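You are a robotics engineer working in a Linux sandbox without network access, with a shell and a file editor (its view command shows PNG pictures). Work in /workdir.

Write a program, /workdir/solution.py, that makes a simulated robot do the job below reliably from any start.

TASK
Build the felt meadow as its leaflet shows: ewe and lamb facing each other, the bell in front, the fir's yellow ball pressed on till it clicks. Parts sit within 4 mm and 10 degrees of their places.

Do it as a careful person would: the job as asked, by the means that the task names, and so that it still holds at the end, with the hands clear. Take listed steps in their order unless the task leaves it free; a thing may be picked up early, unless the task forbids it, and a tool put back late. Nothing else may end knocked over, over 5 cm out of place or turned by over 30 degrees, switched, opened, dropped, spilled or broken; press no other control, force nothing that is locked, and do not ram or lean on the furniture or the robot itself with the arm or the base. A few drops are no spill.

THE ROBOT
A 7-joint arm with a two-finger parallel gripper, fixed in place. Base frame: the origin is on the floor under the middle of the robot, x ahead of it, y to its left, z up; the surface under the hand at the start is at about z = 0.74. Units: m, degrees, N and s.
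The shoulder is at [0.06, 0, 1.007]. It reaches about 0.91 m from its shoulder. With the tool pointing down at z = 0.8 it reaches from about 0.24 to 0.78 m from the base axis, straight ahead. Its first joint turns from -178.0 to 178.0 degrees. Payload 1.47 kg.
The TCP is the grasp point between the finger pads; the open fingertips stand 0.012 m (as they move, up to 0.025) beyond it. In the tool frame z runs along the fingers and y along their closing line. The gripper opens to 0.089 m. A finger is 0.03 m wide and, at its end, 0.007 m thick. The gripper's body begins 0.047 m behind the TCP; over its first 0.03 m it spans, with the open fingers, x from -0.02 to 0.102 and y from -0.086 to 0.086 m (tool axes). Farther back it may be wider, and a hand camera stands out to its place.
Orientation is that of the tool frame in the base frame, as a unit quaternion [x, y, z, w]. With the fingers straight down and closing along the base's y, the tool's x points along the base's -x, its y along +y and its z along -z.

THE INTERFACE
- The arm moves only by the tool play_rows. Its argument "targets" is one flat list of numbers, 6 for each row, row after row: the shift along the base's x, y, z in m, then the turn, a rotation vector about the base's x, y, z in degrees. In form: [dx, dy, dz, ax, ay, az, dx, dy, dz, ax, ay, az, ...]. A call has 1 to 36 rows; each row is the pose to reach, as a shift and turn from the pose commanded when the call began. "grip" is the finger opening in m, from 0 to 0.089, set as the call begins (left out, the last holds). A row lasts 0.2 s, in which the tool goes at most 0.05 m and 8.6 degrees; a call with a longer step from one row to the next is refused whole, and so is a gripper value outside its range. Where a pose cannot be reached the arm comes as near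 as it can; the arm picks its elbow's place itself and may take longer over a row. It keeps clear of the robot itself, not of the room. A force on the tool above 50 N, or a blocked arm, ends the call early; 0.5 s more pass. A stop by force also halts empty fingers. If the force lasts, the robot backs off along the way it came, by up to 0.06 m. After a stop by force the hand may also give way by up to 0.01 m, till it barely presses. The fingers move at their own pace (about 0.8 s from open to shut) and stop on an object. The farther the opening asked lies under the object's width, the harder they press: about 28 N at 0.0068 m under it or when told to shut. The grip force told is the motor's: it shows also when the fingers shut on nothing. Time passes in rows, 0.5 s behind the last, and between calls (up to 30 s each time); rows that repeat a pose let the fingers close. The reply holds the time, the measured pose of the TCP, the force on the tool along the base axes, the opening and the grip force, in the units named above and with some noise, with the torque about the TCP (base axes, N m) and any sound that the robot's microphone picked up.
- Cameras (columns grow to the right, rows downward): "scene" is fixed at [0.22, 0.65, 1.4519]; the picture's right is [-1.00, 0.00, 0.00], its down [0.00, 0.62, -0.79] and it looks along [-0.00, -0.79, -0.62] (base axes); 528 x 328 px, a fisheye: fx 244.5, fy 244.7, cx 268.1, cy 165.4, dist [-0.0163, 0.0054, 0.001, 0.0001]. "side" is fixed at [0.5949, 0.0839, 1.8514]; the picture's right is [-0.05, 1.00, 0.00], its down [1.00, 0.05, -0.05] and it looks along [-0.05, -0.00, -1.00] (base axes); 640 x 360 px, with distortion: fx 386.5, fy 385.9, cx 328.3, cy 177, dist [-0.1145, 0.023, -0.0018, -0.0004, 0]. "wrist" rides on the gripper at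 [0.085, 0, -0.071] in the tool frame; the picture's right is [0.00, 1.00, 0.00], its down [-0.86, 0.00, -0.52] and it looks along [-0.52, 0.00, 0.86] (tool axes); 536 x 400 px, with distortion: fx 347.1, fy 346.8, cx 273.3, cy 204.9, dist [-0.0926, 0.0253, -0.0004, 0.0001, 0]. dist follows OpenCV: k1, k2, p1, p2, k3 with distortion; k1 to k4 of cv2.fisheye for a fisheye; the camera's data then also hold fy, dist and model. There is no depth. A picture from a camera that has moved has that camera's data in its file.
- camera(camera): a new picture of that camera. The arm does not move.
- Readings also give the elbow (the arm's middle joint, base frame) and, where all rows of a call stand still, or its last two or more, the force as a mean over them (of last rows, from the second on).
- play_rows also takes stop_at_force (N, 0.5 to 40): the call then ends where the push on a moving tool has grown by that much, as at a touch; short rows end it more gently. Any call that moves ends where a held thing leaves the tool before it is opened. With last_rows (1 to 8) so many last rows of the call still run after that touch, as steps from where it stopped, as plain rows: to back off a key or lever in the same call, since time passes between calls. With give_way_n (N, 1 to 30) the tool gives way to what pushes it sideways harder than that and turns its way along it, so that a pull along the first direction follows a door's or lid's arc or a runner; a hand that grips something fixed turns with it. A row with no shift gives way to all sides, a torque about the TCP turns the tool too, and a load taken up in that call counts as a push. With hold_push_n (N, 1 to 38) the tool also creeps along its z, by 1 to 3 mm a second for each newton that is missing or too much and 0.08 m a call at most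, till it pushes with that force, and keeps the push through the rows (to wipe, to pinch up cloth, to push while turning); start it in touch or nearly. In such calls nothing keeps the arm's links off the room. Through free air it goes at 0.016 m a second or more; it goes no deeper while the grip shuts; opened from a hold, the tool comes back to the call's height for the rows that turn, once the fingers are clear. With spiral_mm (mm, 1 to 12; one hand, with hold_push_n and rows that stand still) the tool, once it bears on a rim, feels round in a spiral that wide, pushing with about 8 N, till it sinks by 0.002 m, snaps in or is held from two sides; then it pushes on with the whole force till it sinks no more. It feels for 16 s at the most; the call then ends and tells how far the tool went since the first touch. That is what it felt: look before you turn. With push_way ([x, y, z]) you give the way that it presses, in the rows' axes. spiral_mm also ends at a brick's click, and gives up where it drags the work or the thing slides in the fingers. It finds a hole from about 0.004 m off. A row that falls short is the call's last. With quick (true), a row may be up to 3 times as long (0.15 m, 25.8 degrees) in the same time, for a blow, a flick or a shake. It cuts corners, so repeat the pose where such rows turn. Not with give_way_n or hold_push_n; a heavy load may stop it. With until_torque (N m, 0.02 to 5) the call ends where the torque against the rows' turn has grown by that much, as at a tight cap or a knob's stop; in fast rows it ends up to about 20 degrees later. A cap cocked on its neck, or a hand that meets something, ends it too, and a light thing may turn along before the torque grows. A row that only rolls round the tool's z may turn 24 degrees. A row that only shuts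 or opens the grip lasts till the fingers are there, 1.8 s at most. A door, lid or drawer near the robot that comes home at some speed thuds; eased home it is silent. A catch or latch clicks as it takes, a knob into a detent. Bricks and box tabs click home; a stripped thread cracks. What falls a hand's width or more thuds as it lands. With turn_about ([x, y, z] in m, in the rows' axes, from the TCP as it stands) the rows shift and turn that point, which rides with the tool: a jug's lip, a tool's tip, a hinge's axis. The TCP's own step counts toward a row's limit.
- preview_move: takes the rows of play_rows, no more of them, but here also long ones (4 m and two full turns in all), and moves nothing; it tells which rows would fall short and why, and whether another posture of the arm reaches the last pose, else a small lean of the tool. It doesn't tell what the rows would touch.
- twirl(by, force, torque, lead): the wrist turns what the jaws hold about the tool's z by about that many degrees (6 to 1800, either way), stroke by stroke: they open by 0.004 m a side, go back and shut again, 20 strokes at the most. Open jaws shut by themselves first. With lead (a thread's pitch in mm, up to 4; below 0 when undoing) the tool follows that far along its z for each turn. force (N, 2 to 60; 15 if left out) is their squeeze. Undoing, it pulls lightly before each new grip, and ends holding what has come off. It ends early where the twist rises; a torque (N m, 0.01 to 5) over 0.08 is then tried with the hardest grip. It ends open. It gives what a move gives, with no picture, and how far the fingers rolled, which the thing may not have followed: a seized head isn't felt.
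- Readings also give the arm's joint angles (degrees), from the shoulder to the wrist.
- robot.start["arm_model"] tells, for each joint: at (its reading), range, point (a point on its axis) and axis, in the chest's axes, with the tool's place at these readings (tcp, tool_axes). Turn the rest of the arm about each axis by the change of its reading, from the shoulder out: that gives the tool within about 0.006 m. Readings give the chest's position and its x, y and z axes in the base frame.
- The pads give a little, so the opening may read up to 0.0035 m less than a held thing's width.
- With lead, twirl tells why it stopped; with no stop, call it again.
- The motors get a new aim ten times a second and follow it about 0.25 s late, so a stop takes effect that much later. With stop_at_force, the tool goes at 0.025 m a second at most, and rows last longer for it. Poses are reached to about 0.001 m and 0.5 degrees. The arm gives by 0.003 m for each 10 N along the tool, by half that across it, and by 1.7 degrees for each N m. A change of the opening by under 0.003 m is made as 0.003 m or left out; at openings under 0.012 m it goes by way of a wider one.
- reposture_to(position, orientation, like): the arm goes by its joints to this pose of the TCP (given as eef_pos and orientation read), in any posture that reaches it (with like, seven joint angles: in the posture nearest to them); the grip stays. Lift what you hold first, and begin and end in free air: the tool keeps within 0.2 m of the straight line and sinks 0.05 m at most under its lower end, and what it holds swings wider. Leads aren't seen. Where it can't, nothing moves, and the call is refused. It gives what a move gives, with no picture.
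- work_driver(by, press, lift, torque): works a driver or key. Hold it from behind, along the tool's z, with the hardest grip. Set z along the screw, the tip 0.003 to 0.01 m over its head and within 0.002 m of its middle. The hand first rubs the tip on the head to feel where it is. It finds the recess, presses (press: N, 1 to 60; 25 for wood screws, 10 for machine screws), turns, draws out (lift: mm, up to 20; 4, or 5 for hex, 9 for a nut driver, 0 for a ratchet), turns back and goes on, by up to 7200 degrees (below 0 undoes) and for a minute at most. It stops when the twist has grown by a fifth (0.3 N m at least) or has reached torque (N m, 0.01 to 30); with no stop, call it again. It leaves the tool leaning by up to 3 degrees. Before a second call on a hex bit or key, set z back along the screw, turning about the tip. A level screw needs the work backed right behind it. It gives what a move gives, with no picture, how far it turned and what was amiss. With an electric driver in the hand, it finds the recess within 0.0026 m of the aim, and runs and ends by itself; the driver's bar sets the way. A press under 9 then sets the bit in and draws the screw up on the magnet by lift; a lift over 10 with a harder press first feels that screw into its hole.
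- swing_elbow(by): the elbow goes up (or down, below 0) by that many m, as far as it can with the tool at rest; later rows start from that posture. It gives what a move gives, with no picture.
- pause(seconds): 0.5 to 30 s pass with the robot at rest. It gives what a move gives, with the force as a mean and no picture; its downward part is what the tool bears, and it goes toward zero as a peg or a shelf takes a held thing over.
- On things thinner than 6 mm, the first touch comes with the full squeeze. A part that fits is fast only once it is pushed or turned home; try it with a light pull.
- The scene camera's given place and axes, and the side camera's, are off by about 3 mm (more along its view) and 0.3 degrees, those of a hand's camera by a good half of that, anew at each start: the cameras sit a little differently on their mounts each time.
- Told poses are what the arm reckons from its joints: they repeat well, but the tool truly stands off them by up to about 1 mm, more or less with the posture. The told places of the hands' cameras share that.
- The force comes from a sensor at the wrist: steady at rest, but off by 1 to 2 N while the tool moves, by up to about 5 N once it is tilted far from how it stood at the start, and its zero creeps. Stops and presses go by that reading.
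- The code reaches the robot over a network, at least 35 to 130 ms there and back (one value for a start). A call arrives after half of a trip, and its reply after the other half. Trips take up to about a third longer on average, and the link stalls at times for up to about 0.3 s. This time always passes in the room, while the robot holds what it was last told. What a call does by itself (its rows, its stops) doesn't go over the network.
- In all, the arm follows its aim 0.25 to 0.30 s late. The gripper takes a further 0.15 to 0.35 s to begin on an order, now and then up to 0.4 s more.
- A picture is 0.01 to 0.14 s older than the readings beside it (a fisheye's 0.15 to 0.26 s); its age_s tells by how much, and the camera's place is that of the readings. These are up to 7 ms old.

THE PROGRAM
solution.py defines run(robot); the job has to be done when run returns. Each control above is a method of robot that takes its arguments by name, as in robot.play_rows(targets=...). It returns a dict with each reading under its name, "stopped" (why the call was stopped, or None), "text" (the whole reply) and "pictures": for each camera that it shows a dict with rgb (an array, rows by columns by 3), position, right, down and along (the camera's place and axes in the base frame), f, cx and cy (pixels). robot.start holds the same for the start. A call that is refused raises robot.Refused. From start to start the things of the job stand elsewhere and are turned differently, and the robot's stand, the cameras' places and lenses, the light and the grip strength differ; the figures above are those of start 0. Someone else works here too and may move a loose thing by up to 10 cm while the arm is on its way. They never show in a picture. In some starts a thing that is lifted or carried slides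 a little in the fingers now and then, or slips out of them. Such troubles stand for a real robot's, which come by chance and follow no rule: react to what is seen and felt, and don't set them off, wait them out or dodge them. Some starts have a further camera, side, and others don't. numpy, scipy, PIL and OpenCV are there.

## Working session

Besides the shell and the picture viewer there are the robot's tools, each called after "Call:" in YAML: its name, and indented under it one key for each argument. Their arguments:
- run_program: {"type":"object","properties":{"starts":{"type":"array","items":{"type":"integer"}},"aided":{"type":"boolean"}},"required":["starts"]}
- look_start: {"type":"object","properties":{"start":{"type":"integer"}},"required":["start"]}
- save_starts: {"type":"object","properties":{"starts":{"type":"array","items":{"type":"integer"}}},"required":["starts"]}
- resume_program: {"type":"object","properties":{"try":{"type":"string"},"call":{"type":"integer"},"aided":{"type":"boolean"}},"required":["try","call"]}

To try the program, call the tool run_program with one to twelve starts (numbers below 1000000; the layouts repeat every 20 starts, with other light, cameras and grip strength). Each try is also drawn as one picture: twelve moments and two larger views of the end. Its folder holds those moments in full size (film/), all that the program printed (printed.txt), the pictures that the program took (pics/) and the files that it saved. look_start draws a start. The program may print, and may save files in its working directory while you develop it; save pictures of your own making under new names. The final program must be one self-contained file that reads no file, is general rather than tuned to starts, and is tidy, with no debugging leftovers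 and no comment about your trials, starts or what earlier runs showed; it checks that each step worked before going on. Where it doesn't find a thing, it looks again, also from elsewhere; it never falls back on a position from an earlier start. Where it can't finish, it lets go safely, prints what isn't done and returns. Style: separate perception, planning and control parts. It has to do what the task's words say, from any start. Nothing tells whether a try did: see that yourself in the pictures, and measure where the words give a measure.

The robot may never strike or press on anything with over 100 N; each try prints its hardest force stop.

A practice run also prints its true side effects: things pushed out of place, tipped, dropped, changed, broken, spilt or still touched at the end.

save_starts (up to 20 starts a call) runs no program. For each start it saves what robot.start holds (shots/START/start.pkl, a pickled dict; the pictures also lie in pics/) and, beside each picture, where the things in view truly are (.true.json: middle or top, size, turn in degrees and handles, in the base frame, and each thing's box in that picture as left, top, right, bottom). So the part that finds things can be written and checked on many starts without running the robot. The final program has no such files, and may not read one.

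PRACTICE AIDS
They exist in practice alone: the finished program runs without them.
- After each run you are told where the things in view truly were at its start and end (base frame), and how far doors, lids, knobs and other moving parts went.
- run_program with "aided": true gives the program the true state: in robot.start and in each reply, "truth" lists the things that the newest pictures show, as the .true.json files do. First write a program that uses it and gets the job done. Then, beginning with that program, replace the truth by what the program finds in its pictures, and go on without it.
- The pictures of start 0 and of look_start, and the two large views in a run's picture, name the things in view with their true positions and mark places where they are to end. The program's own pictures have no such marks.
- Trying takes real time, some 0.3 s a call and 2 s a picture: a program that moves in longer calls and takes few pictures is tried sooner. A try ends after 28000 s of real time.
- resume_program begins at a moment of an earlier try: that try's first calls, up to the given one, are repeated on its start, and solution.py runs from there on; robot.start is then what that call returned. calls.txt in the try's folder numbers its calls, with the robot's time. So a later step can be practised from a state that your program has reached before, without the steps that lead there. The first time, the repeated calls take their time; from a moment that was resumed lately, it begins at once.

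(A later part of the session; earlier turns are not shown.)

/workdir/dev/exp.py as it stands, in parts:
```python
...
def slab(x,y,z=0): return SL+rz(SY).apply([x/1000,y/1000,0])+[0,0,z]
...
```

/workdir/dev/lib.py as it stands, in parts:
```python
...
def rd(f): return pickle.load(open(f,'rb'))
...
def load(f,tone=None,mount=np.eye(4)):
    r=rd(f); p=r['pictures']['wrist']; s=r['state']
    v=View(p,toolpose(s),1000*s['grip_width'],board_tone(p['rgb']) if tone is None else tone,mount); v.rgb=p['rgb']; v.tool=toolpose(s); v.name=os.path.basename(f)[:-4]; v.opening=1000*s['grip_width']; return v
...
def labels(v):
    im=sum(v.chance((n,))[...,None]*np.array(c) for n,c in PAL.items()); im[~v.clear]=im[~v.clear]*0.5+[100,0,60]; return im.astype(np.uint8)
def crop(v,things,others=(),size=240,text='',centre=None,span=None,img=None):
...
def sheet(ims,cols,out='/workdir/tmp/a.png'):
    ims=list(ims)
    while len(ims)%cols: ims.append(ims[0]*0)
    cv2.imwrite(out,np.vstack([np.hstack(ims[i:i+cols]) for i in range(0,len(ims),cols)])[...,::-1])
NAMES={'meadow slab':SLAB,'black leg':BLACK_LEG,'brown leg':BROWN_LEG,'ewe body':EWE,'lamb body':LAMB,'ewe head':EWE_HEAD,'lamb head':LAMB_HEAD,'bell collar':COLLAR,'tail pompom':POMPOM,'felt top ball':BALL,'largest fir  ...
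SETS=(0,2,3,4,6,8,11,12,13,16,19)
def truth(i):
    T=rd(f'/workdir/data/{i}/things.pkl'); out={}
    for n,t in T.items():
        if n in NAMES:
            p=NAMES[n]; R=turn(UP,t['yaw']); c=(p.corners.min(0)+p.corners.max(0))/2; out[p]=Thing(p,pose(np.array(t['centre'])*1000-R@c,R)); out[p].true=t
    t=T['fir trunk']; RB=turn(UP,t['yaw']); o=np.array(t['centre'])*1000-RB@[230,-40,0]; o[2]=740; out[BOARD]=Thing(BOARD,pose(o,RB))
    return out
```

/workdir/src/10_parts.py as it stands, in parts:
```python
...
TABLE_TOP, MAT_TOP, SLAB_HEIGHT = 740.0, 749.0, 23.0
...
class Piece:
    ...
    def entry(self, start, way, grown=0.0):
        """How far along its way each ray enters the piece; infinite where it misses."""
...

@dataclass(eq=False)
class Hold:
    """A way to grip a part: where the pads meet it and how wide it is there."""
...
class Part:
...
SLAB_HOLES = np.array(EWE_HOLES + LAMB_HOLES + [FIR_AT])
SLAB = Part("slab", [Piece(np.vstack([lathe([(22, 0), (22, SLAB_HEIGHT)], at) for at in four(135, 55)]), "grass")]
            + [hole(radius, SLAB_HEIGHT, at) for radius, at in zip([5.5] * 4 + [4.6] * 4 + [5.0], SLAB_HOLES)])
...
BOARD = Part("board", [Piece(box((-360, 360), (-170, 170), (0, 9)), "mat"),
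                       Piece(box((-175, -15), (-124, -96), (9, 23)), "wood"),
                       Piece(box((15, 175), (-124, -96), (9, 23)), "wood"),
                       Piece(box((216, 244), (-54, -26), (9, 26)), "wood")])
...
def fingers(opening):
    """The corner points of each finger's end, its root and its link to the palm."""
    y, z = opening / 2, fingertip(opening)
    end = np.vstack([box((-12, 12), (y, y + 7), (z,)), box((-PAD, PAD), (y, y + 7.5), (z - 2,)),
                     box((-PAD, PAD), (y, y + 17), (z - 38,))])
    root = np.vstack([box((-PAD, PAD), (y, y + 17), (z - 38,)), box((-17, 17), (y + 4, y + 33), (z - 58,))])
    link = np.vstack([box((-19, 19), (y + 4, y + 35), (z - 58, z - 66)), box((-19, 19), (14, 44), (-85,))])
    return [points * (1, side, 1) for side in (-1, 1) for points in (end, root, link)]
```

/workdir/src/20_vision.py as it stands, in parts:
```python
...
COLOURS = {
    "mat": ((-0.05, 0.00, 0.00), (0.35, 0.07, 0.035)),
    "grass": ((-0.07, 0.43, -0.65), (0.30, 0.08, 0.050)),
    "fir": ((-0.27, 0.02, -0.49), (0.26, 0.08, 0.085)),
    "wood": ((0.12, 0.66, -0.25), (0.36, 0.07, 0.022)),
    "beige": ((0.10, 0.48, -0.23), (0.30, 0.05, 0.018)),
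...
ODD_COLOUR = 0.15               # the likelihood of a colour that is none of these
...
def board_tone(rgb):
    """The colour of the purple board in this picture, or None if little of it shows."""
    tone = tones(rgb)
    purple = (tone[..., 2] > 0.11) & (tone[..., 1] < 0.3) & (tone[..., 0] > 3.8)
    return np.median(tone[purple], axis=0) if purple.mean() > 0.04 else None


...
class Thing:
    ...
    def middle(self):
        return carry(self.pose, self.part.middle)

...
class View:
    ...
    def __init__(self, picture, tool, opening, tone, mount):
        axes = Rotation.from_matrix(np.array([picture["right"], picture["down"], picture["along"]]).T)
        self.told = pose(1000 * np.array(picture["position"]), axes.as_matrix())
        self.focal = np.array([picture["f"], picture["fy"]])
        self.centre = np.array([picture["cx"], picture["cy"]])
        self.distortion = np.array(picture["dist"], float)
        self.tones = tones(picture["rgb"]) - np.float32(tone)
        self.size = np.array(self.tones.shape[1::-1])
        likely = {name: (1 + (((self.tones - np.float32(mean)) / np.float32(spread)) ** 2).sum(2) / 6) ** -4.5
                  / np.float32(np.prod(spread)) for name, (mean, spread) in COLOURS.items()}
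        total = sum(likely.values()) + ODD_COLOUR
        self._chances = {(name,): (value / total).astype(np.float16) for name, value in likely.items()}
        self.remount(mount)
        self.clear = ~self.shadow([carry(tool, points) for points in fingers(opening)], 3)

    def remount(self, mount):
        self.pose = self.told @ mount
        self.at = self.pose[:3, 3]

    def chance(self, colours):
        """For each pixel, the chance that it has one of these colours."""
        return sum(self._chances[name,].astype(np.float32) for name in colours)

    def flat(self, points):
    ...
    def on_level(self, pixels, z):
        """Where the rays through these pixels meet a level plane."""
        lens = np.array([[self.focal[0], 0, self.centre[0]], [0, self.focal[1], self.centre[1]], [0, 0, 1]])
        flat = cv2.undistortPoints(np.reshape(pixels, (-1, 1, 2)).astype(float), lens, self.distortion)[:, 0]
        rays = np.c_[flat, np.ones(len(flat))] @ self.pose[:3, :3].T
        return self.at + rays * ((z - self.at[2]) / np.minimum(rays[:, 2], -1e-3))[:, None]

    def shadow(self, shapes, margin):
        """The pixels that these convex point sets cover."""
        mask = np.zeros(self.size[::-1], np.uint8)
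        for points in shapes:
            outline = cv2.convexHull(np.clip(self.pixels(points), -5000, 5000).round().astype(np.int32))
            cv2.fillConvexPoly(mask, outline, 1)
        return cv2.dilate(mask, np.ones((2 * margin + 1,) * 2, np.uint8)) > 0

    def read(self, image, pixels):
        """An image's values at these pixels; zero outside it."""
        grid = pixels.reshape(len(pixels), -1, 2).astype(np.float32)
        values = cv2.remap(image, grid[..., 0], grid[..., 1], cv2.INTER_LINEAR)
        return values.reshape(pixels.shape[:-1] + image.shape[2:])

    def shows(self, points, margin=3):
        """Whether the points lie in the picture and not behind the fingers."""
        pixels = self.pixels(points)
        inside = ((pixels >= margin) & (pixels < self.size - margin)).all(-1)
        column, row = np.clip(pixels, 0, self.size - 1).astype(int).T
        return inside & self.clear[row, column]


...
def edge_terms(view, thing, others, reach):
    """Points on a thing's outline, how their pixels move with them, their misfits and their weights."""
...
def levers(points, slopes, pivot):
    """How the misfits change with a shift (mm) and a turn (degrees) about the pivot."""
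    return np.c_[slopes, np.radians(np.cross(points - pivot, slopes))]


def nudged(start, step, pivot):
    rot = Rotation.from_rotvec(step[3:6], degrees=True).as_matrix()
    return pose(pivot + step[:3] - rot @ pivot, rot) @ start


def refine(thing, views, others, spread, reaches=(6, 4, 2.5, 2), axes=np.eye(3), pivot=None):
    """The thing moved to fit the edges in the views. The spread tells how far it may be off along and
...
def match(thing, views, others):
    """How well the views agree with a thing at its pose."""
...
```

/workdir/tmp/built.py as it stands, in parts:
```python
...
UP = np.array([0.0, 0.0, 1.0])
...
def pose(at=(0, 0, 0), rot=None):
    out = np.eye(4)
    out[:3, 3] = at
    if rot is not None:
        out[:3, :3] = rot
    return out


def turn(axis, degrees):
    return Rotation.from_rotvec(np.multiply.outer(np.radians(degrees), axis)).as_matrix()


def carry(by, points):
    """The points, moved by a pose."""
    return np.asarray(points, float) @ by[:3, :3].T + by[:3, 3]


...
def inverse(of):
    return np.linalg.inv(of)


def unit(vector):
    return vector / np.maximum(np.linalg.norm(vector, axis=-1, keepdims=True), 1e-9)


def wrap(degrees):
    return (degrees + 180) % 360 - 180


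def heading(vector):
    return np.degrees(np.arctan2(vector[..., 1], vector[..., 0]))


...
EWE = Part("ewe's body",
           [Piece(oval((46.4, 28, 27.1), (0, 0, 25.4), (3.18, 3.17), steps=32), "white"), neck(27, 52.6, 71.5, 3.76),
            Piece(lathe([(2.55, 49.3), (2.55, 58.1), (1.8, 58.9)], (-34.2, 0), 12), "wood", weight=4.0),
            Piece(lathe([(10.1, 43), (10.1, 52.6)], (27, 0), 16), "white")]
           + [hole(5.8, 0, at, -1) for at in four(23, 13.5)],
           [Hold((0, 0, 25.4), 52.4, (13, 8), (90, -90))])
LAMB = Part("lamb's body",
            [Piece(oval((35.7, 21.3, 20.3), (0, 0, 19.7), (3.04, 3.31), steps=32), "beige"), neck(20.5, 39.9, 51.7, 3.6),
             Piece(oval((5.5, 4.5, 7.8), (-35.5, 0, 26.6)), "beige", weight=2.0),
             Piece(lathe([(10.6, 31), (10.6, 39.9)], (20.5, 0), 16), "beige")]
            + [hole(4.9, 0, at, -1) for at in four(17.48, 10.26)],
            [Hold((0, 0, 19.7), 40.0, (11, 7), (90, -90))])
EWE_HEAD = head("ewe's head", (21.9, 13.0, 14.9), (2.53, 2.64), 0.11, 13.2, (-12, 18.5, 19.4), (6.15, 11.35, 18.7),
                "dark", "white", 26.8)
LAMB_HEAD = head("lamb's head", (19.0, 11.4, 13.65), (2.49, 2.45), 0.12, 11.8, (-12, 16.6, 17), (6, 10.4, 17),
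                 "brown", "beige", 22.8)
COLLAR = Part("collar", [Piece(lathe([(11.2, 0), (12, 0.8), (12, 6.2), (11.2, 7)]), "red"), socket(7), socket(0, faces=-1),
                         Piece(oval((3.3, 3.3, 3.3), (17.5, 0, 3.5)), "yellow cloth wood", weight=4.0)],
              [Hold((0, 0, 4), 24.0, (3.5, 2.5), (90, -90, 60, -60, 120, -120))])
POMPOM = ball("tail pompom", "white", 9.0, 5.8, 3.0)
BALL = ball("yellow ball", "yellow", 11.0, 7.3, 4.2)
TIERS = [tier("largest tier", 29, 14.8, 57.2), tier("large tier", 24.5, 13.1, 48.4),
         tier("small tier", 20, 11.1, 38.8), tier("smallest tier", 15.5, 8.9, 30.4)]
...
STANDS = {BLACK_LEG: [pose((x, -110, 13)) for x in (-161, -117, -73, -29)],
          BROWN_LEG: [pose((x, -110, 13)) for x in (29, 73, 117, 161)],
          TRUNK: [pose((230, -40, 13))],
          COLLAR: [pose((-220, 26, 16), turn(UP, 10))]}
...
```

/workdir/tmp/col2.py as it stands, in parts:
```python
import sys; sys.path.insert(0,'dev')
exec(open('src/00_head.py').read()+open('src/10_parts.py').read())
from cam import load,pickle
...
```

View /workdir/tmp/a.png

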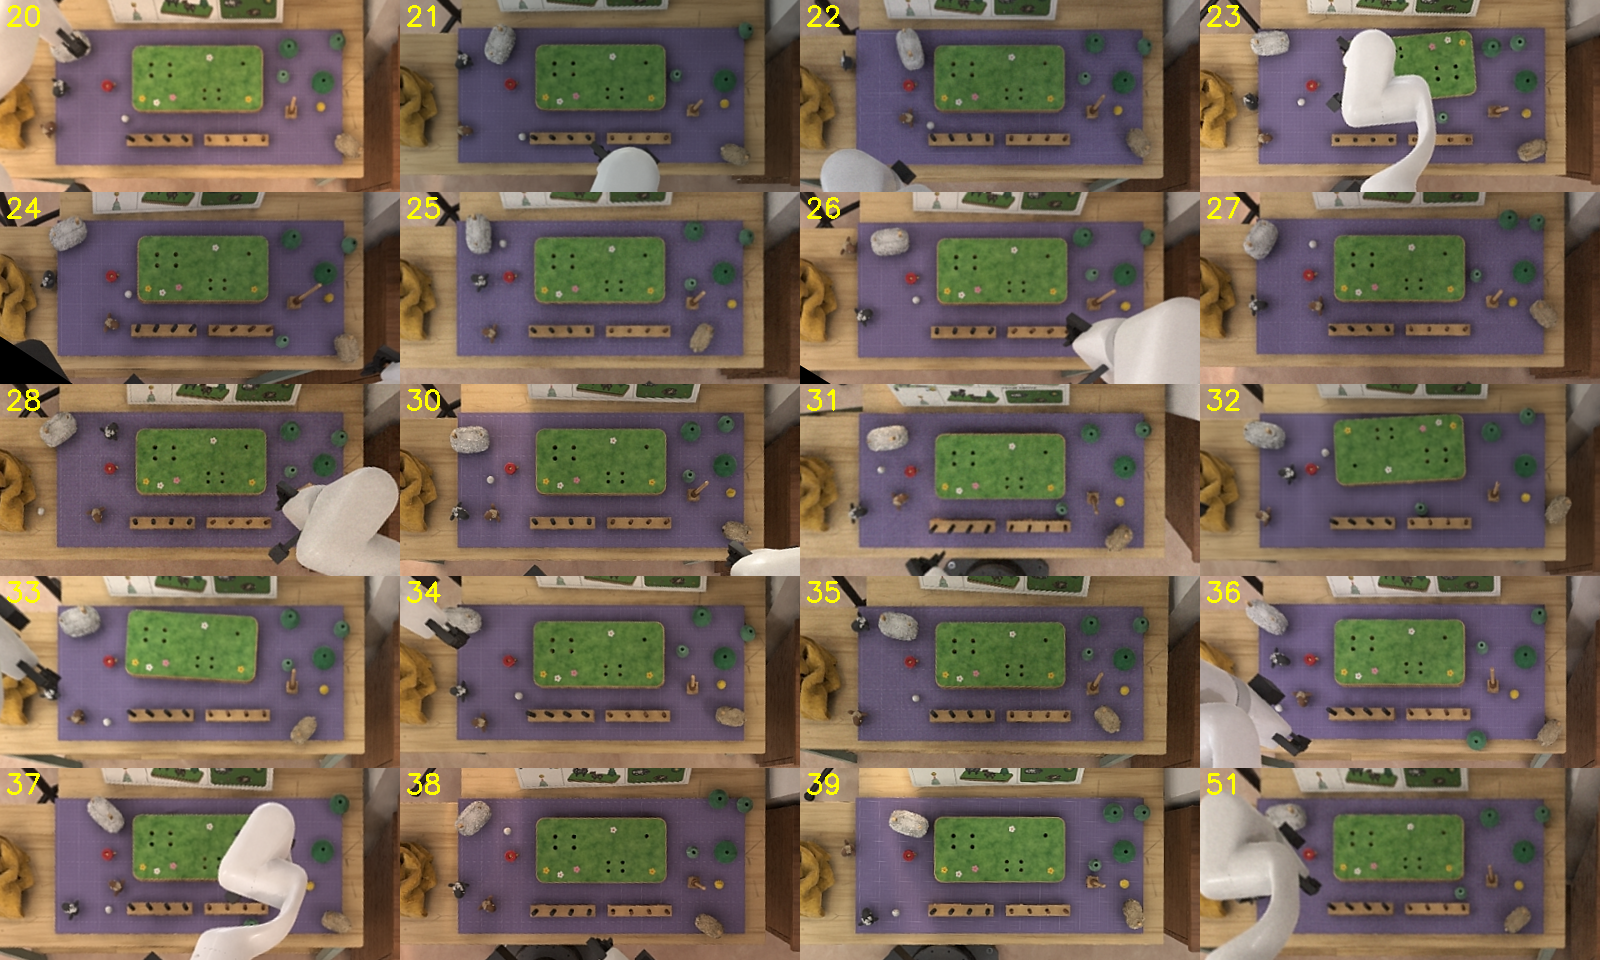

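```bash
cd /workdir; python3 - <<'E'
s=open('src/20_vision.py').read()
s=s.replace('''@dataclass(eq=False)
class Thing:''','''def evenly_lit(tone):
    """The tones without the patches of light and shade that show on the board and the grass."""
    small = tone[::4, ::4]
    board = (abs(small[..., 2]) < 0.06) & (abs(small[..., 1]) < 0.4)
    grass = (abs(small[..., 2] + 0.65) < 0.07) & (small[..., 1] > 0.3) & (small[..., 0] > -0.6)
    known = np.float32(board | grass)
    light = (small - grass[..., None] * np.float32(COLOURS["grass"][0])) * known[..., None] * np.float32([1, 1, 0])
    wide = cv2.GaussianBlur(light, (0, 0), 20) / (cv2.GaussianBlur(known, (0, 0), 20)[..., None] + 0.02)
    local = (cv2.GaussianBlur(light, (0, 0), 6) + 0.05 * wide) / (cv2.GaussianBlur(known, (0, 0), 6)[..., None] + 0.05)
    return tone - cv2.resize(np.maximum(local, wide), tone.shape[1::-1])


@dataclass(eq=False)
class Thing:''')
s=s.replace('''        likely = {name: (1 + (((self.tones - np.float32(mean)) / np.float32(spread)) ** 2).sum(2) / 6) ** -4.5
                  / np.float32(np.prod(spread)) for name, (mean, spread) in COLOURS.items()}
        total = sum(likely.values()) + ODD_COLOUR
        self._chances = {(name,): (value / total).astype(np.float16) for name, value in likely.items()}
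''','''        layers, likely = cv2.split(evenly_lit(self.tones)), {}
        for name, (means, spreads) in COLOURS.items():
            misfit = 1 + sum(((layer - mean) / spread) ** 2 for layer, mean, spread in zip(layers, means, spreads)) / 6
            likely[name] = cv2.pow(misfit, -5) / float(np.prod(spreads))
        total = sum(likely.values()) + ODD_COLOUR
        self._chances = {name: (value / total * 255).astype(np.uint8) for name, value in likely.items()}
''')
s=s.replace('''        return sum(self._chances[name,].astype(np.float32) for name in colours)
''','''        share = sum(self._chances[name].astype(np.float32) for name in colours) / 255
        return 2 * share / (1 + share)
''')
s+='''def rectangle(views, colour, z):
    """The pose and size of the rectangle round the largest patch of a colour, or None."""
    points = []
    for view in views:
        patch = cv2.morphologyEx(np.uint8((view.chance([colour]) > 0.7) & view.clear), cv2.MORPH_OPEN, np.ones((5, 5)))
        count, labels, stats, _ = cv2.connectedComponentsWithStats(patch)
        if count > 1 and stats[1:, 4].max() > 3000:
            rows, columns = np.nonzero(labels[::2, ::2] == 1 + stats[1:, 4].argmax())
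            points.append(view.on_level(2 * np.c_[columns, rows], z)[:, :2])
    if not points:
        return None
    (x, y), size, angle = cv2.minAreaRect(np.vstack(points).astype(np.float32))
    return pose((x, y, z), turn(UP, angle + (90 if size[1] > size[0] else 0))), sorted(size, reverse=True)


def flat_thing(part, views, others, z):
    """The board or the slab, lying at this height, if the views show its whole length and width."""
    top = part.pieces[0].corners
    found = rectangle(views, part.colours[0], z + top[:, 2].max())
    if found is None or np.abs(np.array(found[1]) - np.ptp(top, axis=0)[:2]).max() > 25:
        return None
    ways = [Thing(part, found[0] @ pose((0, 0, -top[:, 2].max()), turn(UP, yaw))) for yaw in (0, 180)]
    ways = [refine(way, views, others, (8, 8, 0.1, 0.01, 0.01, 3), (8, 5, 3, 2)) for way in ways]
    return max(ways, key=lambda way: match(way, views, others).score)


def calibrate(slab, views):
    """Fits the slab and the camera's mount together to the holes seen from several sides."""
    mount, moved = np.eye(4), np.zeros(12)
    stiffness = np.diag(1 / np.array([10, 10, 1.0, 0.1, 0.1, 3, 2, 2, 2, 0.2, 0.2, 0.2]) ** 2)
    holes = Thing(Part("holes", SLAB.pieces[-len(SLAB_HOLES):]), slab.pose)
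    for reach in (6, 4, 3, 2, 2):
        normal, pull = stiffness.copy(), -stiffness @ moved
        for view in views:
            view.remount(mount)
            points, slopes, offsets, weights = edge_terms(view, holes, [], reach)
            camera = -levers(points, slopes, view.at) @ np.kron(np.eye(2), view.pose[:3, :3])
            rows = np.c_[levers(points, slopes, holes.pose[:3, 3]), camera]
            normal += rows.T @ (rows * weights[:, None])
            pull += rows.T @ (offsets * weights)
        step = np.linalg.solve(normal, pull)
        holes.pose = nudged(holes.pose, step[:6], holes.pose[:3, 3])
        mount, moved = mount @ nudged(np.eye(4), step[6:], np.zeros(3)), moved + step
    return Thing(SLAB, holes.pose), mount


def free_pixels(view, others):
    """The pixels that neither the fingers nor the known small things take up."""
    shapes = [carry(other.pose, piece.corners) for other in others if other.part not in (BOARD, SLAB)
              for piece in other.part.pieces if piece.faces is None]
    return view.clear & ~view.shadow(shapes, 1)


def blobs(view, part, others, relief):
    """Places where this view shows a patch of about the part's colour and size, with their strengths."""
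    girth = np.sqrt(part.areas.sum() / 4) * view.focal[0] / max(view.at[2] - MAT_TOP, 100)
    chance = view.chance(part.colours) * free_pixels(view, others)
    response = cv2.GaussianBlur(chance, (0, 0), girth / 3.5) - cv2.GaussianBlur(chance, (0, 0), girth / 1.2)
    rows, columns = np.nonzero((response > 0.12) & (response == ndimage.maximum_filter(response, int(girth) | 1)))
    if not len(rows):
        return []
    pixels = np.c_[columns, rows]
    rise = min(part.middle[2], part.radius / 2)
    points = view.on_level(pixels, MAT_TOP + rise)
    points = view.at + (points - view.at) * ((view.at[2] - relief.height(points) - rise)
                                             / (view.at[2] - points[:, 2]))[:, None]
    return [(point, strength) for point, strength in zip(points, response[rows, columns]) if relief.on_table(point)]


def stances(part):
    """Orientations to try for a part that may lie any way; the upright ones come first."""
    count = 90 if part.round else 40
    index = np.arange(count)
    tips, sides = np.degrees(np.arccos(1 - 2 * index / (count - 1))), index * 137.5
    axes = np.c_[np.cos(np.radians(sides)), np.sin(np.radians(sides)), np.zeros(count)]
    tipped = Rotation.from_rotvec(axes * tips[:, None], degrees=True).as_matrix()
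    return (tipped[:, None] @ turn(UP, np.arange(0, 360, 360 if part.round else 18))).reshape(-1, 3, 3)


class Search:
    """Scores many poses of a part at once by the colours on which its surface would fall."""

    def __init__(self, part, views, others, relief):
        self.part, self.views, self.relief = part, views, relief
        self.votes = [np.pad([(2 * view.chance(colours) - 1) * free for colours in part.palette], [(0, 0), (1, 1), (1, 1)])
                      for view, free in ((view, free_pixels(view, others)) for view in views)]

    def score(self, rots, middles):
        """The scores, and the middles raised or lowered so that the part rests on what is under it."""
        points = np.float32(self.part.dots - self.part.middle) @ np.float32(rots).transpose(0, 2, 1)
        middles = middles.copy()
        middles[:, 2] = (self.relief.height(points + np.float32(middles)[:, None]) - points[..., 2]).max(1)
        points += middles[:, None]
        total = 0
        for view, votes in zip(self.views, self.votes):
            facing = np.maximum(np.einsum("hd,hdk->hk", unit(view.at - middles), rots) @ self.part.normals.T, 0)
            column, row = np.moveaxis(np.clip(view.pixels(points) + 1.5, 0, view.size + 1).astype(int), -1, 0)
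            total = total + (facing * votes[self.part.shades, row, column]) @ self.part.areas
        return total, middles

    def poses(self, near, count):
        """The best few poses near a point, each turned unlike the others."""
        rng = np.random.default_rng(0)
        rots = stances(self.part)
        scores, middles = self.score(rots, np.tile(near, (len(rots), 1)))
        likeness = lambda a, b: a[:, 2] @ b[:, 2] if self.part.round else (np.trace(a.T @ b) - 1) / 2
        starts = [scores[:1 if self.part.round else 20].argmax()]
        for index in np.argsort(-scores):
            if len(starts) < 2 * count and all(likeness(rots[index], rots[other]) < 0.8 for other in starts):
                starts.append(index)
        found = []
        for index in starts:
            best = scores[index], rots[index], middles[index]
            for width in (1.0, 0.7, 0.5, 0.35, 0.25, 0.15):
                spins = rng.normal(0, 14 * width, (40, 3)) * ((0, 0, 1) if index == starts[0] else 1)
                tries = Rotation.from_rotvec(spins, degrees=True).as_matrix() @ best[1]
                merits, places = self.score(tries, best[2] + rng.normal(0, (2 + self.part.radius / 8) * width, (40, 3)))
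                best = max(best, (merits.max(), tries[merits.argmax()], places[merits.argmax()]), key=lambda b: b[0])
            found.append(best)
        found[1:] = sorted(found[1:], key=lambda b: -b[0])
        return [Thing(self.part, pose(middle - rot @ self.part.middle, rot)) for _, rot, middle in found[:count]]


def stood_up(thing):
    """The thing turned upright about its middle, the shortest way."""
    axis = unit(np.cross(thing.pose[:3, 2], UP) + (1e-6, 0, 0))
    return Thing(thing.part, nudged(thing.pose, np.r_[0, 0, 0, axis * thing.tilt], thing.middle))


def standing(thing, views, others, relief):
    """The fit of a thing as standing upright on what is under it."""
    thing = stood_up(thing)
    thing.pose[2, 3] = relief.height(thing.pose[:3, 3])
    return refine(thing, views, others, (5, 5, 0.3, 0.05, 0.05, 0.01 if thing.part.round else 10))


def locate(part, views, near, others, relief, count=4):
    """The pose near a point that fits the views best, and its match; upright, unless they say otherwise."""
    starts = Search(part, views, others, relief).poses(near, count)
    fits = [refine(start, views, others, (5, 5, 2.5, 12, 12, 12), (6, 4, 3, 2.5, 2)) for start in starts]
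    upright = [standing(fit, views, others, relief) for fit in fits if fit.tilt < 12] or \\
              [standing(starts[0], views, others, relief)]
    rated = [(fit, match(fit, views, others)) for fit in fits + upright]
    return max(rated, key=lambda pair: pair[1].score * (1.05 if pair[0].tilt < 1 else 1))


def find(part, views, others, relief):
    """The best fit of a part anywhere in the views, or None."""
    spots = sorted((spot for view in views for spot in blobs(view, part, others, relief)), key=lambda spot: -spot[1])
    tried, best = [], None
    for point, _ in spots:
        if len(tried) < 5 and all(np.linalg.norm((point - other)[:2]) > part.radius for other in tried):
            tried.append(point)
            showing = sorted((view for view in views if view.shows(point[None])[0]),
                             key=lambda view: np.linalg.norm(view.at - point))
            found = locate(part, showing[:2], point, others, relief, 3) if showing else None
            if found and found[1].good and (best is None or found[1].score > best[1].score):
                best = found
            if best and best[1].score > 0.7:
                break
    return best


'''
open('src/20_vision.py','w').write(s)
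s=open('src/10_parts.py').read()
s=s.replace("(y + 4, y + 33), (z - 58,))])","(y + 4, y + 29), (z - 58,))])").replace("(y + 4, y + 35), (z - 58, z - 66)","(y + 4, y + 33), (z - 58, z - 66)").replace("(y, y + 17)","(y, y + 15)")
open('src/10_parts.py','w').write(s)
E
cat > src/30_plan.py <<'E'
# ---------------------------------------------------------------------------------------------
# Planning: grasps, views and paths that the arm reaches and that keep the hand off everything.
# ---------------------------------------------------------------------------------------------

SHOULDER = np.array([60.0, 0.0, 1007.0])
FINGERS_DOWN = np.diag([-1.0, 1.0, -1.0])


class Relief:
    """The heights of the things on the bench, on a grid in the board's frame."""
    CELL = 1.5
    CORNER = np.array([-660.0, -480.0])
    SHAPE = (860, 560)

    def __init__(self, board, ground=None):
        self.board, self.back = board, inverse(board.pose)
        self.heights = np.full(self.SHAPE, TABLE_TOP, np.float32) if ground is None else ground.copy()

    def cells(self, points):
        flat = (points @ np.float32(self.back[:2, :3].T) + np.float32(self.back[:2, 3] - self.CORNER)) / self.CELL + 0.5
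        return tuple(np.moveaxis(np.clip(flat, 0, np.subtract(self.SHAPE, 1)).astype(np.int32), -1, 0))

    def height(self, points):
        return self.heights[self.cells(points)]

    def on_table(self, point):
        x, y, _ = carry(self.back, point)
        return -500 < x < 425 and -215 < y < 205

    def add(self, thing):
        for piece in thing.part.pieces:
            if piece.faces is None:
                rows, columns = (np.arange(i.min(), i.max() + 1) for i in self.cells(carry(thing.pose, piece.corners)))
                cells = np.stack(np.meshgrid(rows, columns, indexing="ij"), -1).reshape(-1, 2)
                above = np.c_[cells * self.CELL + self.CORNER, np.full(len(cells), 500)]
                into = inverse(thing.pose) @ self.board.pose
                drops = piece.entry(carry(into, above), -into[:3, 2])
                index = tuple(cells.T)
                self.heights[index] = np.maximum(self.heights[index], self.board.pose[2, 3] + 500 - drops)
        return self


E
cat > tmp/v2.py <<'E'
exec(open('dev/lib.py').read())
ims=[]; out={}
for i in SETS:
    tone=board_tone(rd(f'data/{i}/high.pkl')['pictures']['wrist']['rgb']); t=time.time()
    L=lambda n:load(f'data/{i}/{n}.pkl',tone); T=truth(i)
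    hi=L('high'); S=[L(f'sur{k}') for k in range(3)]; C=[L(f'slab{k}') for k in range(3)]; t1=time.time()
    r=rectangle([hi],'mat',749)
    b=flat_thing(BOARD,S,[],740); s=flat_thing(SLAB,S,[],749); t2=time.time()
    s2,m=calibrate(s,C+S); 
    for v in S+C: v.remount(m)
    b=refine(b,S,[],(3,3,0.1,.01,.01,1),(3,2))
    e=lambda a,b:np.r_[a.pose[:3,3]-b.pose[:3,3],wrap(heading(a.pose[:3,0])-heading(b.pose[:3,0]))]
    print(i,np.round(r[1]),'board',e(b,T[BOARD]),'slab',e(s2,T[SLAB]),round(s2.tilt,2),'mount',m[:3,3],Rotation.from_matrix(m[:3,:3]).as_rotvec(degrees=True),round(match(s2,C,[]).score,2),np.round([t1-t,t2-t1,time.time()-t2],1))
    out[i]=dict(tone=tone,mount=m,board=b.pose,slab=s2.pose)
    if i in(6,11): ims+=[crop(C[0],[s2,b],size=600,span=420,centre=np.array([300,200])),crop(S[2],[s2,b],size=600,span=420,centre=np.array([268,200])),crop(S[0],[s2,b],size=600,span=420,centre=np.array([268,200]),img=labels(S[0]))]
pickle.dump(out,open('tmp/cal.pkl','wb')); sheet(ims,3)
E
python3 tmp/v2.py
```

```text
0 [719. 339.] board [-1.28 -2.11  0.32  0.  ] slab [-0.75 -1.55  0.2  -0.12] 0.03 mount [ 0.86 -0.91  0.63] [-0.03 -0.27 -0.08] 0.51 [0.2 0.3 0.2]
2 [720. 339.] board [-0.14  1.11  0.27 -0.02] slab [ 0.33  1.35  0.79 -0.09] 0.02 mount [ 1.72 -0.02  0.96] [-0.2   0.02 -0.12] 0.59 [0.2 0.3 0.2]
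3 [523. 339.] board [0.83 0.16 0.38 0.02] slab [ 1.21 -0.04  1.12  0.1 ] 0.01 mount [ 0.79 -1.86  1.38] [-0.18  0.04 -0.03] 0.64 [0.1 0.3 0.2]
4 [718. 338.] board [-2.19 -1.67  0.02 -0.03] slab [-1.73 -1.05  0.33 -0.06] 0.04 mount [ 0.18 -1.02 -0.76] [-0.07 -0.07 -0.12] 0.6 [0.1 0.3 0.2]
6 [713. 336.] board [-0.02 -0.19 -0.29  0.13] slab [-0.22 -0.09  0.39  0.06] 0.02 mount [ 1.69  0.9  -4.18] [-0.21 -0.15 -0.  ] 0.69 [0.1 0.4 0.2]
8 [717. 338.] board [-2.28  1.04  0.15  0.22] slab [-0.74  0.62  0.72  0.09] 0.02 mount [ 0.52 -1.28 -0.02] [-0.11  0.02  0.1 ] 0.63 [0.1 0.3 0.2]
11 [713. 336.] board [-0.85 -1.01 -0.28  0.04] slab [-0.82 -0.32 -0.16 -0.03] 0.03 mount [ 0.61 -0.26 -1.91] [-0.19 -0.22 -0.03] 0.65 [0.1 0.3 0.2]
12 [714. 336.] board [ 0.48 -0.05 -0.18  0.03] slab [ 0.49  0.45  0.5  -0.  ] 0.03 mount [ 0.68  1.19 -2.09] [ 0.01  0.1  -0.09] 0.7 [0.1 0.3 0.2]
13 [721. 339.] board [-2.53 -0.45  0.4   0.05] slab [-1.37  0.01  0.82 -0.45] 0.03 mount [ 1.17 -1.23  0.53] [-0.09 -0.08 -0.06] 0.51 [0.1 0.3 0.2]
16 [717. 338.] board [ 0.58 -1.67  0.1   0.01] slab [ 0.97 -1.33  0.87 -0.02] 0.03 mount [ 1.9  -0.61 -0.91] [-0.07 -0.   -0.02] 0.71 [0.1 0.3 0.2]
19 [720. 339.] board [ 1.16 -0.63  0.21  0.08] slab [ 1.18 -0.34  0.22  0.03] 0.04 mount [0.52 0.8  1.46] [-0.24 -0.03 -0.07] 0.7 [0.1 0.3 0.2]
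```

View /workdir/tmp/a.png

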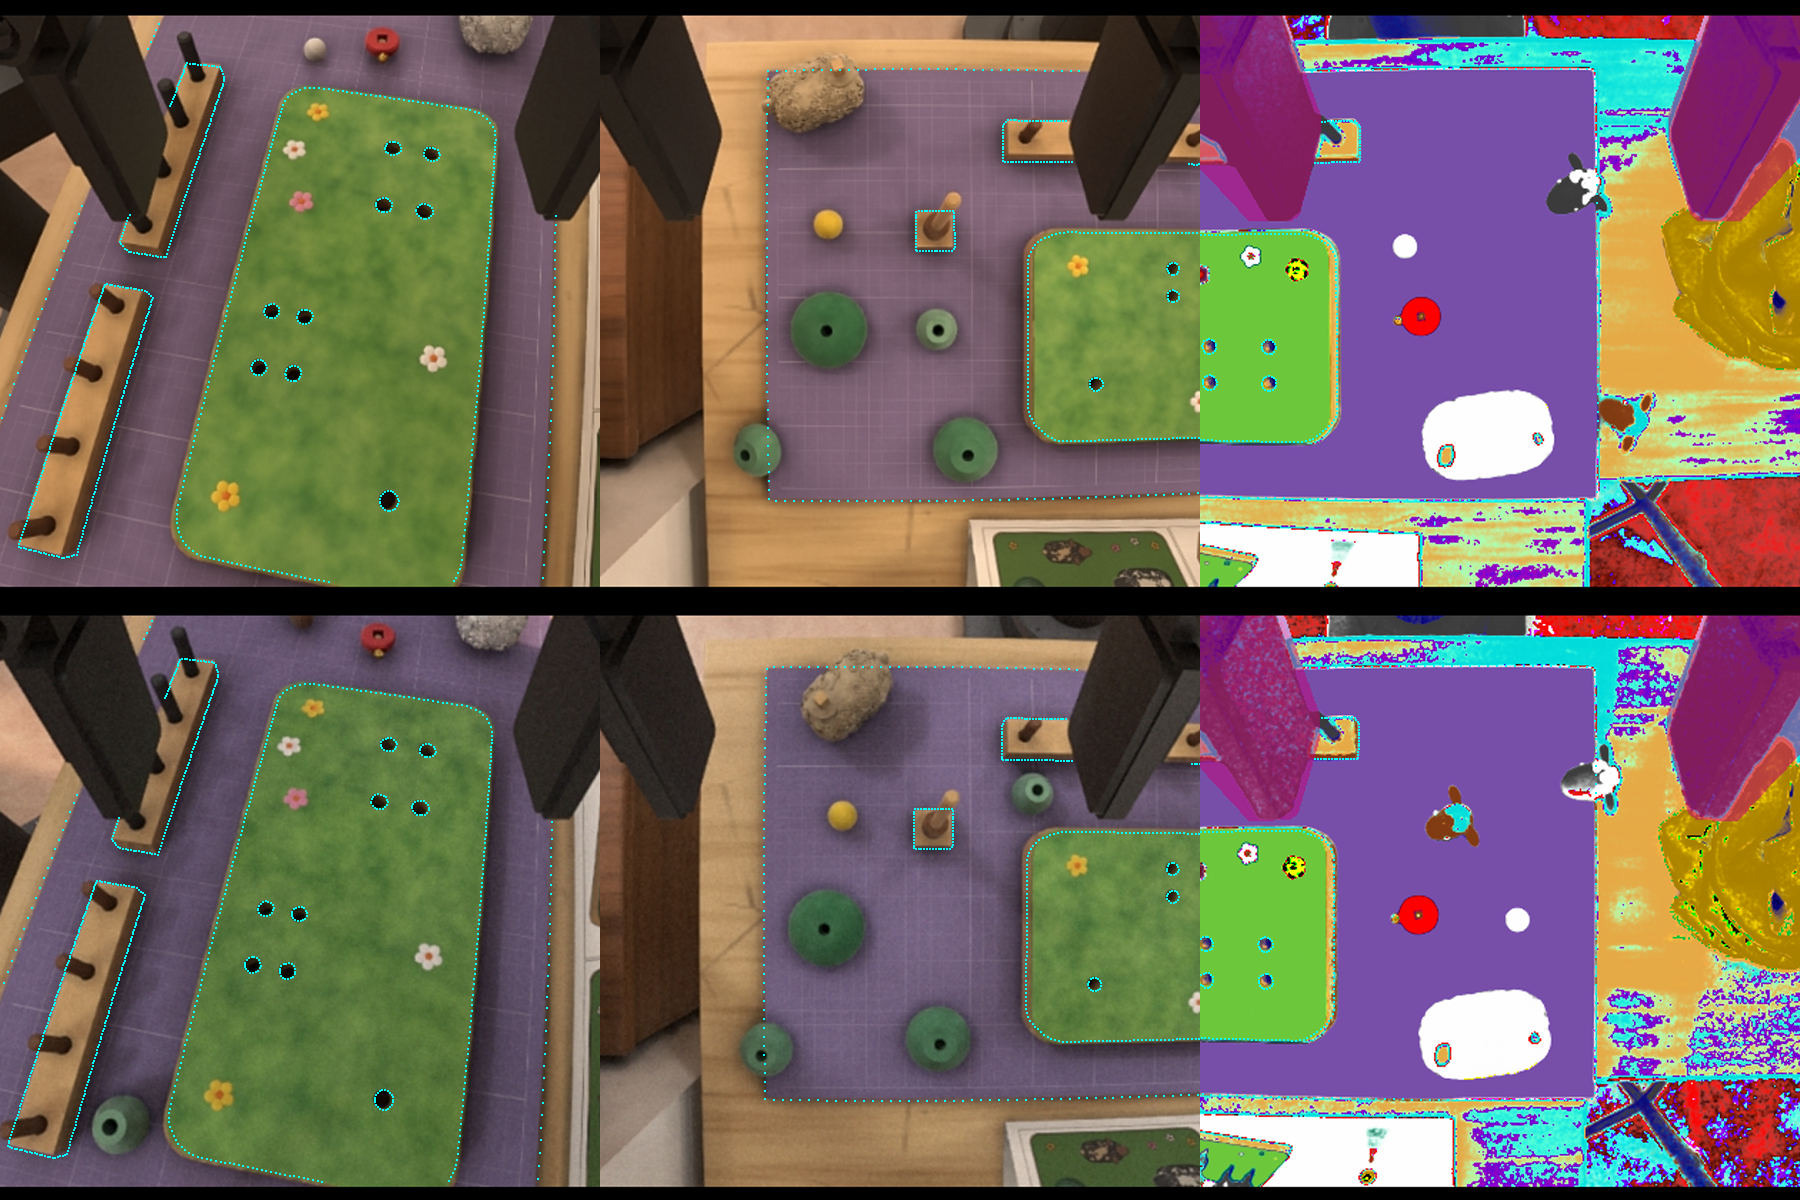

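```bash
cd /workdir; sed -i 's/im=sum(v.chance((n,))\[...,None\]\*np.array(c)/im=sum(v._chances[n][...,None]\/255*np.array(c)/' dev/lib.py; cat > tmp/v3.py <<'E'
exec(open('dev/lib.py').read())
cal=rd('tmp/cal.pkl'); ims=[]; res={}
KEY={EWE:'ewe',LAMB:'lamb',EWE_HEAD:'ehead',LAMB_HEAD:'lhead',POMPOM:'tail',BALL:'ball',COLLAR:'collar'}
for i in SETS:
    c=cal[i]; L=lambda n:load(f'data/{i}/{n}.pkl',c['tone'],c['mount']); T=truth(i); t0=time.time()
    S=[L(f'sur{k}') for k in range(3)]+[L('slab1')]; b=Thing(BOARD,c['board']); s=Thing(SLAB,c['slab']); known=[b,s]; rel=Relief(b).add(b).add(s)
    line=f'{i}: '
    for p,stands in STANDS.items():
        for st in stands:
            t=refine(Thing(p,b.pose@st),S,known,(1,1,.3,2,2,5),(3,2,2),pivot=np.zeros(3)); m=match(t,S,known); known.append(t)
            line+=f'{p.name[:2]}{m.fill:.1f}/{m.edge:.1f} '
    print(line); line='   '
    for p in [EWE,LAMB,*TIERS,EWE_HEAD,LAMB_HEAD,BALL,POMPOM]:
        f=find(p,S,known,rel)
        if f is None: line+=f'{p.name} MISSING; '; continue
        t,m=f; known.append(t); e=np.linalg.norm((t.middle-T[p].middle)[:2]) if p in T else -1
        line+=f"{p.name[:6]} {m.score:.2f} e{e:.0f} t{t.tilt:.0f}; "
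    print(line,round(time.time()-t0,1))
    res[i]=[(t.part.name,t.pose) for t in known]
pickle.dump(res,open('tmp/survey.pkl','wb'))
E
python3 tmp/v3.py
```

```text
0: bl0.8/0.9 bl0.7/0.9 bl0.7/0.9 bl0.7/0.9 br0.9/1.0 br0.9/0.9 br0.9/0.9 br0.9/1.0 tr0.9/0.9 co0.8/0.6 
   ewe's  0.85 e2 t1; lamb's 0.45 e3 t66; larges 0.88 e2 t0; large  0.89 e1 t1; small  0.79 e2 t0; smalle 0.69 e2 t0; ewe's  0.78 e1 t0; lamb's 0.69 e1 t24; yellow 0.64 e2 t77; tail p 0.93 e1 t1;  5.0
2: bl0.7/0.9 bl0.6/0.9 bl0.7/0.9 bl0.7/0.9 br0.8/1.0 br0.8/1.0 br0.8/1.0 br0.9/1.0 tr0.9/0.9 co0.8/0.6 
   ewe's  0.83 e1 t0; lamb's 0.71 e1 t0; larges 0.90 e0 t0; large  0.89 e1 t0; small  0.86 e1 t27; smalle 0.76 e1 t0; ewe's  0.74 e3 t65; lamb's 0.83 e1 t0; yellow 0.62 e-1 t84; tail p 0.94 e1 t0;  4.1
3: bl0.8/0.9 bl0.7/0.9 bl0.7/0.9 bl0.7/0.9 br0.9/1.0 br0.8/1.0 br0.9/1.0 br0.9/1.0 tr0.9/0.9 co0.8/0.6 
   ewe's  0.88 e1 t0; lamb's 0.80 e0 t0; larges 0.91 e1 t0; large  0.89 e1 t1; small  0.85 e2 t0; smalle 0.80 e1 t0; ewe's  0.82 e1 t52; lamb's 0.81 e1 t0; yellow 0.63 e-1 t89; tail p 0.94 e1 t1;  3.3
4: bl0.8/0.9 bl0.6/0.9 bl0.7/0.9 bl0.7/0.9 br0.9/1.0 br0.9/1.0 br0.9/1.0 br0.9/1.0 tr0.9/0.9 co0.8/0.6 
   ewe's  0.85 e2 t0; lamb's 0.42 e23 t81; larges 0.90 e2 t0; large  0.92 e2 t0; small  0.84 e-1 t16; smalle 0.75 e-1 t0; ewe's  0.89 e3 t53; lamb's 0.88 e2 t0; yellow 0.63 e-1 t81; tail p 0.88 e2 t1;  3.6
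6: bl0.7/0.9 bl0.7/0.9 bl0.7/0.9 bl0.7/0.9 br0.8/1.0 br0.8/1.0 br0.7/1.0 br0.8/1.0 tr0.9/0.9 co0.8/0.6 
   ewe's  0.87 e1 t0; lamb's 0.71 e1 t0; larges 0.94 e1 t0; large  0.91 e0 t1; small  0.91 e0 t21; smalle 0.79 e-1 t1; ewe's  0.87 e1 t0; lamb's 0.78 e1 t16; yellow 0.59 e-1 t75; tail p 0.93 e1 t0;  3.7
8: bl0.8/0.9 bl0.7/0.9 bl0.7/0.9 bl0.7/0.9 br0.9/1.0 br0.8/1.0 br0.8/1.0 br0.9/1.0 tr0.9/0.9 co0.8/0.6 
   ewe's  0.86 e1 t0; lamb's 0.81 e1 t0; larges 0.90 e2 t0; large  0.92 e3 t1; small  0.84 e2 t0; smalle 0.70 e2 t0; ewe's  0.86 e1 t0; lamb's 0.83 e1 t0; yellow 0.59 e-1 t72; tail p 0.90 e2 t0;  3.9
11: bl0.7/0.9 bl0.7/0.9 bl0.7/0.9 bl0.7/0.9 br0.8/1.0 br0.8/1.0 br0.8/1.0 br0.8/1.0 tr0.9/0.9 co0.8/0.6 
   ewe's  0.85 e1 t0; lamb's 0.85 e1 t0; larges 0.90 e-1 t0; large  0.91 e-1 t1; small  0.88 e-1 t0; smalle 0.80 e-1 t1; ewe's  0.73 e1 t0; lamb's 0.86 e1 t0; yellow 0.63 e-1 t89; tail p 0.94 e1 t0;  3.8
12: bl0.8/1.0 bl0.7/1.0 bl0.7/1.0 bl0.7/1.0 br0.8/1.0 br0.8/1.0 br0.8/1.0 br0.9/1.0 tr0.9/0.9 co0.8/0.6 
   ewe's  0.92 e1 t0; lamb's 0.65 e3 t0; larges 0.94 e-1 t0; large  0.94 e-1 t0; small  0.91 e-1 t0; smalle 0.84 e-1 t0; ewe's  0.85 e1 t1; lamb's 0.83 e1 t0; yellow 0.64 e-1 t100; tail p 0.93 e1 t0;  5.0
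13: bl0.7/0.8 bl0.6/0.8 bl0.7/0.8 bl0.7/0.8 br0.8/0.9 br0.8/0.9 br0.8/0.9 br0.8/1.0 tr0.9/0.9 co0.7/0.5 
   ewe's  0.52 e2 t9; lamb's 0.77 e3 t0; larges 0.86 e2 t0; large  0.82 e3 t1; small  0.80 e-1 t0; smalle 0.73 e-1 t0; ewe's  0.75 e2 t0; lamb's 0.81 e3 t0; yellow 0.58 e-1 t93; tail p 0.94 e2 t1;  3.5
16: bl0.6/1.0 bl0.8/1.0 bl0.8/1.0 bl0.8/1.0 br0.9/1.0 br0.8/1.0 br0.8/1.0 br0.9/1.0 tr0.9/0.9 co0.8/0.6 
   ewe's  0.89 e2 t0; lamb's 0.71 e1 t19; larges 0.95 e1 t0; large  0.91 e1 t16; small  0.92 e1 t0; smalle 0.83 e1 t1; ewe's  0.85 e1 t0; lamb's 0.88 e1 t1; yellow 0.69 e-1 t73; tail p 0.90 e2 t1;  3.6
19: bl0.8/1.0 bl0.7/1.0 bl0.7/1.0 bl0.8/1.0 br0.9/1.0 br0.9/1.0 br0.8/1.0 br0.8/1.0 tr0.9/0.9 co0.8/0.6 
   ewe's  0.88 e1 t0; lamb's 0.85 e2 t0; larges 0.96 e2 t0; large  0.93 e1 t0; small  0.92 e1 t0; smalle 0.85 e1 t0; ewe's  0.88 e1 t0; lamb's 0.80 e1 t16; yellow 0.66 e-1 t103; tail p 0.97 e1 t1;  3.7
```

```bash
cd /workdir; cat > tmp/v4.py <<'E'
exec(open('dev/lib.py').read())
cal=rd('tmp/cal.pkl'); sur=rd('tmp/survey.pkl'); ims=[]; PN={p.name:p for p in [*NAMES.values(),BOARD]}
KEY={'ewe':EWE,'lamb':LAMB,'ehead':EWE_HEAD,'lhead':LAMB_HEAD,'tail':POMPOM,'ball':BALL,'collar':COLLAR,'tierS':TIERS[2]}
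show=set(sys.argv[2:]); res={}
for k in sys.argv[1].split(','):
  p=KEY[k]; line=k+': '
  for i in SETS:
    c=cal[i]; T=truth(i)
    V=[load(f,c['tone'],c['mount']) for f in sorted(glob.glob(f'data/{i}/{k}[01].pkl'))]
    if not V: continue
    known=[Thing(PN[n],P) for n,P in sur[i]]; me=[t for t in known if t.part is p][0]; known.remove(me); rel=Relief(known[0]).add(known[0]).add(known[1])
    t0=time.time()
    if p is COLLAR: t=refine(me,V,known,(1,1,.3,2,2,5)); m=match(t,V,known)
    else: t,m=locate(p,V,me.middle,known,rel)
    tt=T[p].true['tilt'] if p in T else -1; dy=0 if p.round else wrap(heading(t.pose[:3,0])-T[p].true['yaw'])
    line+=f"[{i}] {m.fill:.2f}/{m.edge:.2f} t{t.tilt:.0f}/{tt} y{dy:.0f} z{t.pose[2,3]-749:.1f}; "; res[k,i]=t.pose
    if f'{k}{i}' in show: ims+=[crop(v,[t],known,size=300,text=f'{k}{i}') for v in V]
  print(line,round(time.time()-t0,2))
pickle.dump(res,open('tmp/close.pkl','wb'))
if ims: sheet(ims,6)
E
python3 tmp/v4.py ewe,lamb,ehead,lhead,tail,ball,collar ewe13 ewe11 lamb0 lamb12 ehead2 ehead3 ehead11 lhead0 tail8 ball3 ball16 collar3 collar16
```

```text
ewe: [0] 0.96/0.65 t0/0 y-0 z-0.8; [2] 0.97/0.82 t0/0 y0 z-0.1; [3] 0.96/0.86 t0/0 y0 z0.2; [4] 0.97/0.71 t1/0 y0 z-0.9; [6] 0.97/0.92 t0/0 y0 z0.7; [8] 0.96/0.89 t0/0 y-0 z0.1; [11] 0.96/0.78 t0/0 y0 z-1.2; [12] 0.97/0.93 t0/0 y-0 z0.6; [13] 0.97/0.72 t1/0 y0 z0.8; [16] 0.98/0.89 t0/0 y0 z0.1; [19] 0.96/0.79 t0/0 y-1 z-0.5;  0.64
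lamb: [0] 0.97/0.79 t14/13 y-0 z-1.4; [2] 0.96/0.84 t0/0 y0 z-0.1; [3] 0.97/0.89 t1/0 y-0 z0.0; [4] 0.98/0.74 t0/0 y-1 z-0.2; [6] 0.95/0.81 t0/0 y0 z-0.3; [8] 0.97/0.83 t0/0 y1 z0.6; [11] 0.96/0.88 t0/0 y-1 z-0.2; [12] 0.98/0.76 t17/19 y-0 z-4.2; [13] 0.97/0.83 t0/0 y-0 z0.4; [16] 0.97/0.74 t16/15 y-1 z-0.9; [19] 0.94/0.88 t0/0 y0 z0.1;  0.49
ehead: [0] 0.96/0.69 t0/0 y-0 z-0.1; [2] 0.97/0.89 t64/62 y2 z4.0; [3] 0.96/0.86 t51/51 y0 z0.8; [4] 0.94/0.77 t49/48 y-3 z-2.9; [6] 0.96/0.90 t0/0 y0 z-0.3; [8] 0.97/0.91 t1/0 y1 z-0.3; [11] 0.91/0.84 t0/0 y0 z-1.2; [12] 0.96/0.90 t0/0 y0 z0.1; [13] 0.95/0.83 t0/0 y-0 z-8.7; [16] 0.96/0.92 t1/0 y0 z0.4; [19] 0.97/0.90 t1/0 y-0 z0.2;  0.7
lhead: [0] 0.96/0.79 t23/24 y-1 z-2.8; [2] 0.95/0.93 t0/0 y0 z-0.5; [3] 0.96/0.93 t1/0 y-0 z0.1; [4] 0.96/0.92 t1/0 y0 z-1.4; [6] 0.94/0.86 t16/17 y-0 z-3.9; [8] 0.94/0.93 t1/0 y-0 z-1.1; [11] 0.94/0.94 t1/0 y-0 z-2.2; [12] 0.95/0.92 t0/0 y-0 z0.7; [13] 0.94/0.89 t1/0 y0 z0.3; [16] 0.93/0.94 t0/0 y-0 z-0.1; [19] 0.95/0.84 t18/18 y0 z-5.0;  0.58
tail: [0] 0.98/0.83 t0/0 y0 z-0.0; [2] 0.99/0.92 t0/0 y0 z0.0; [3] 0.99/0.96 t1/0 y0 z1.0; [4] 0.98/0.86 t0/0 y0 z-0.3; [6] 0.98/0.97 t0/0 y0 z-0.0; [8] 0.95/0.89 t74/94 y0 z-2.6; [11] 0.98/0.95 t1/0 y0 z-1.7; [12] 0.99/0.98 t1/0 y0 z0.8; [13] 0.98/0.82 t0/0 y0 z0.3; [16] 0.98/0.94 t0/0 y0 z0.3; [19] 0.99/0.97 t0/0 y0 z0.0;  0.22
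ball: [0] 0.78/0.82 t70/0 y0 z5.7; [3] 0.83/0.80 t78/-1 y0 z8.0; [4] 0.77/0.78 t0/-1 y0 z-0.4; [6] 0.81/0.77 t65/-1 y0 z4.1; [8] 0.84/0.78 t86/-1 y0 z8.2; [11] 0.79/0.79 t63/-1 y0 z4.5; [12] 0.82/0.80 t70/-1 y0 z5.9; [16] 0.80/0.82 t81/-1 y0 z6.4; [19] 0.80/0.80 t76/-1 y0 z5.5;  0.2
collar: [0] 0.88/0.58 t2/0 y3 z7.4; [2] 0.88/0.55 t1/0 y0 z7.3; [3] 0.87/0.57 t3/0 y3 z7.5; [4] 0.87/0.60 t2/0 y2 z7.1; [6] 0.85/0.59 t2/0 y-3 z6.8; [8] 0.87/0.60 t2/0 y4 z7.2; [11] 0.87/0.60 t3/0 y2 z6.7; [12] 0.89/0.60 t1/0 y0 z6.8; [13] 0.88/0.58 t2/0 y3 z7.7; [16] 0.88/0.61 t1/0 y2 z7.2; [19] 0.89/0.60 t2/0 y2 z7.2;  0.02
```

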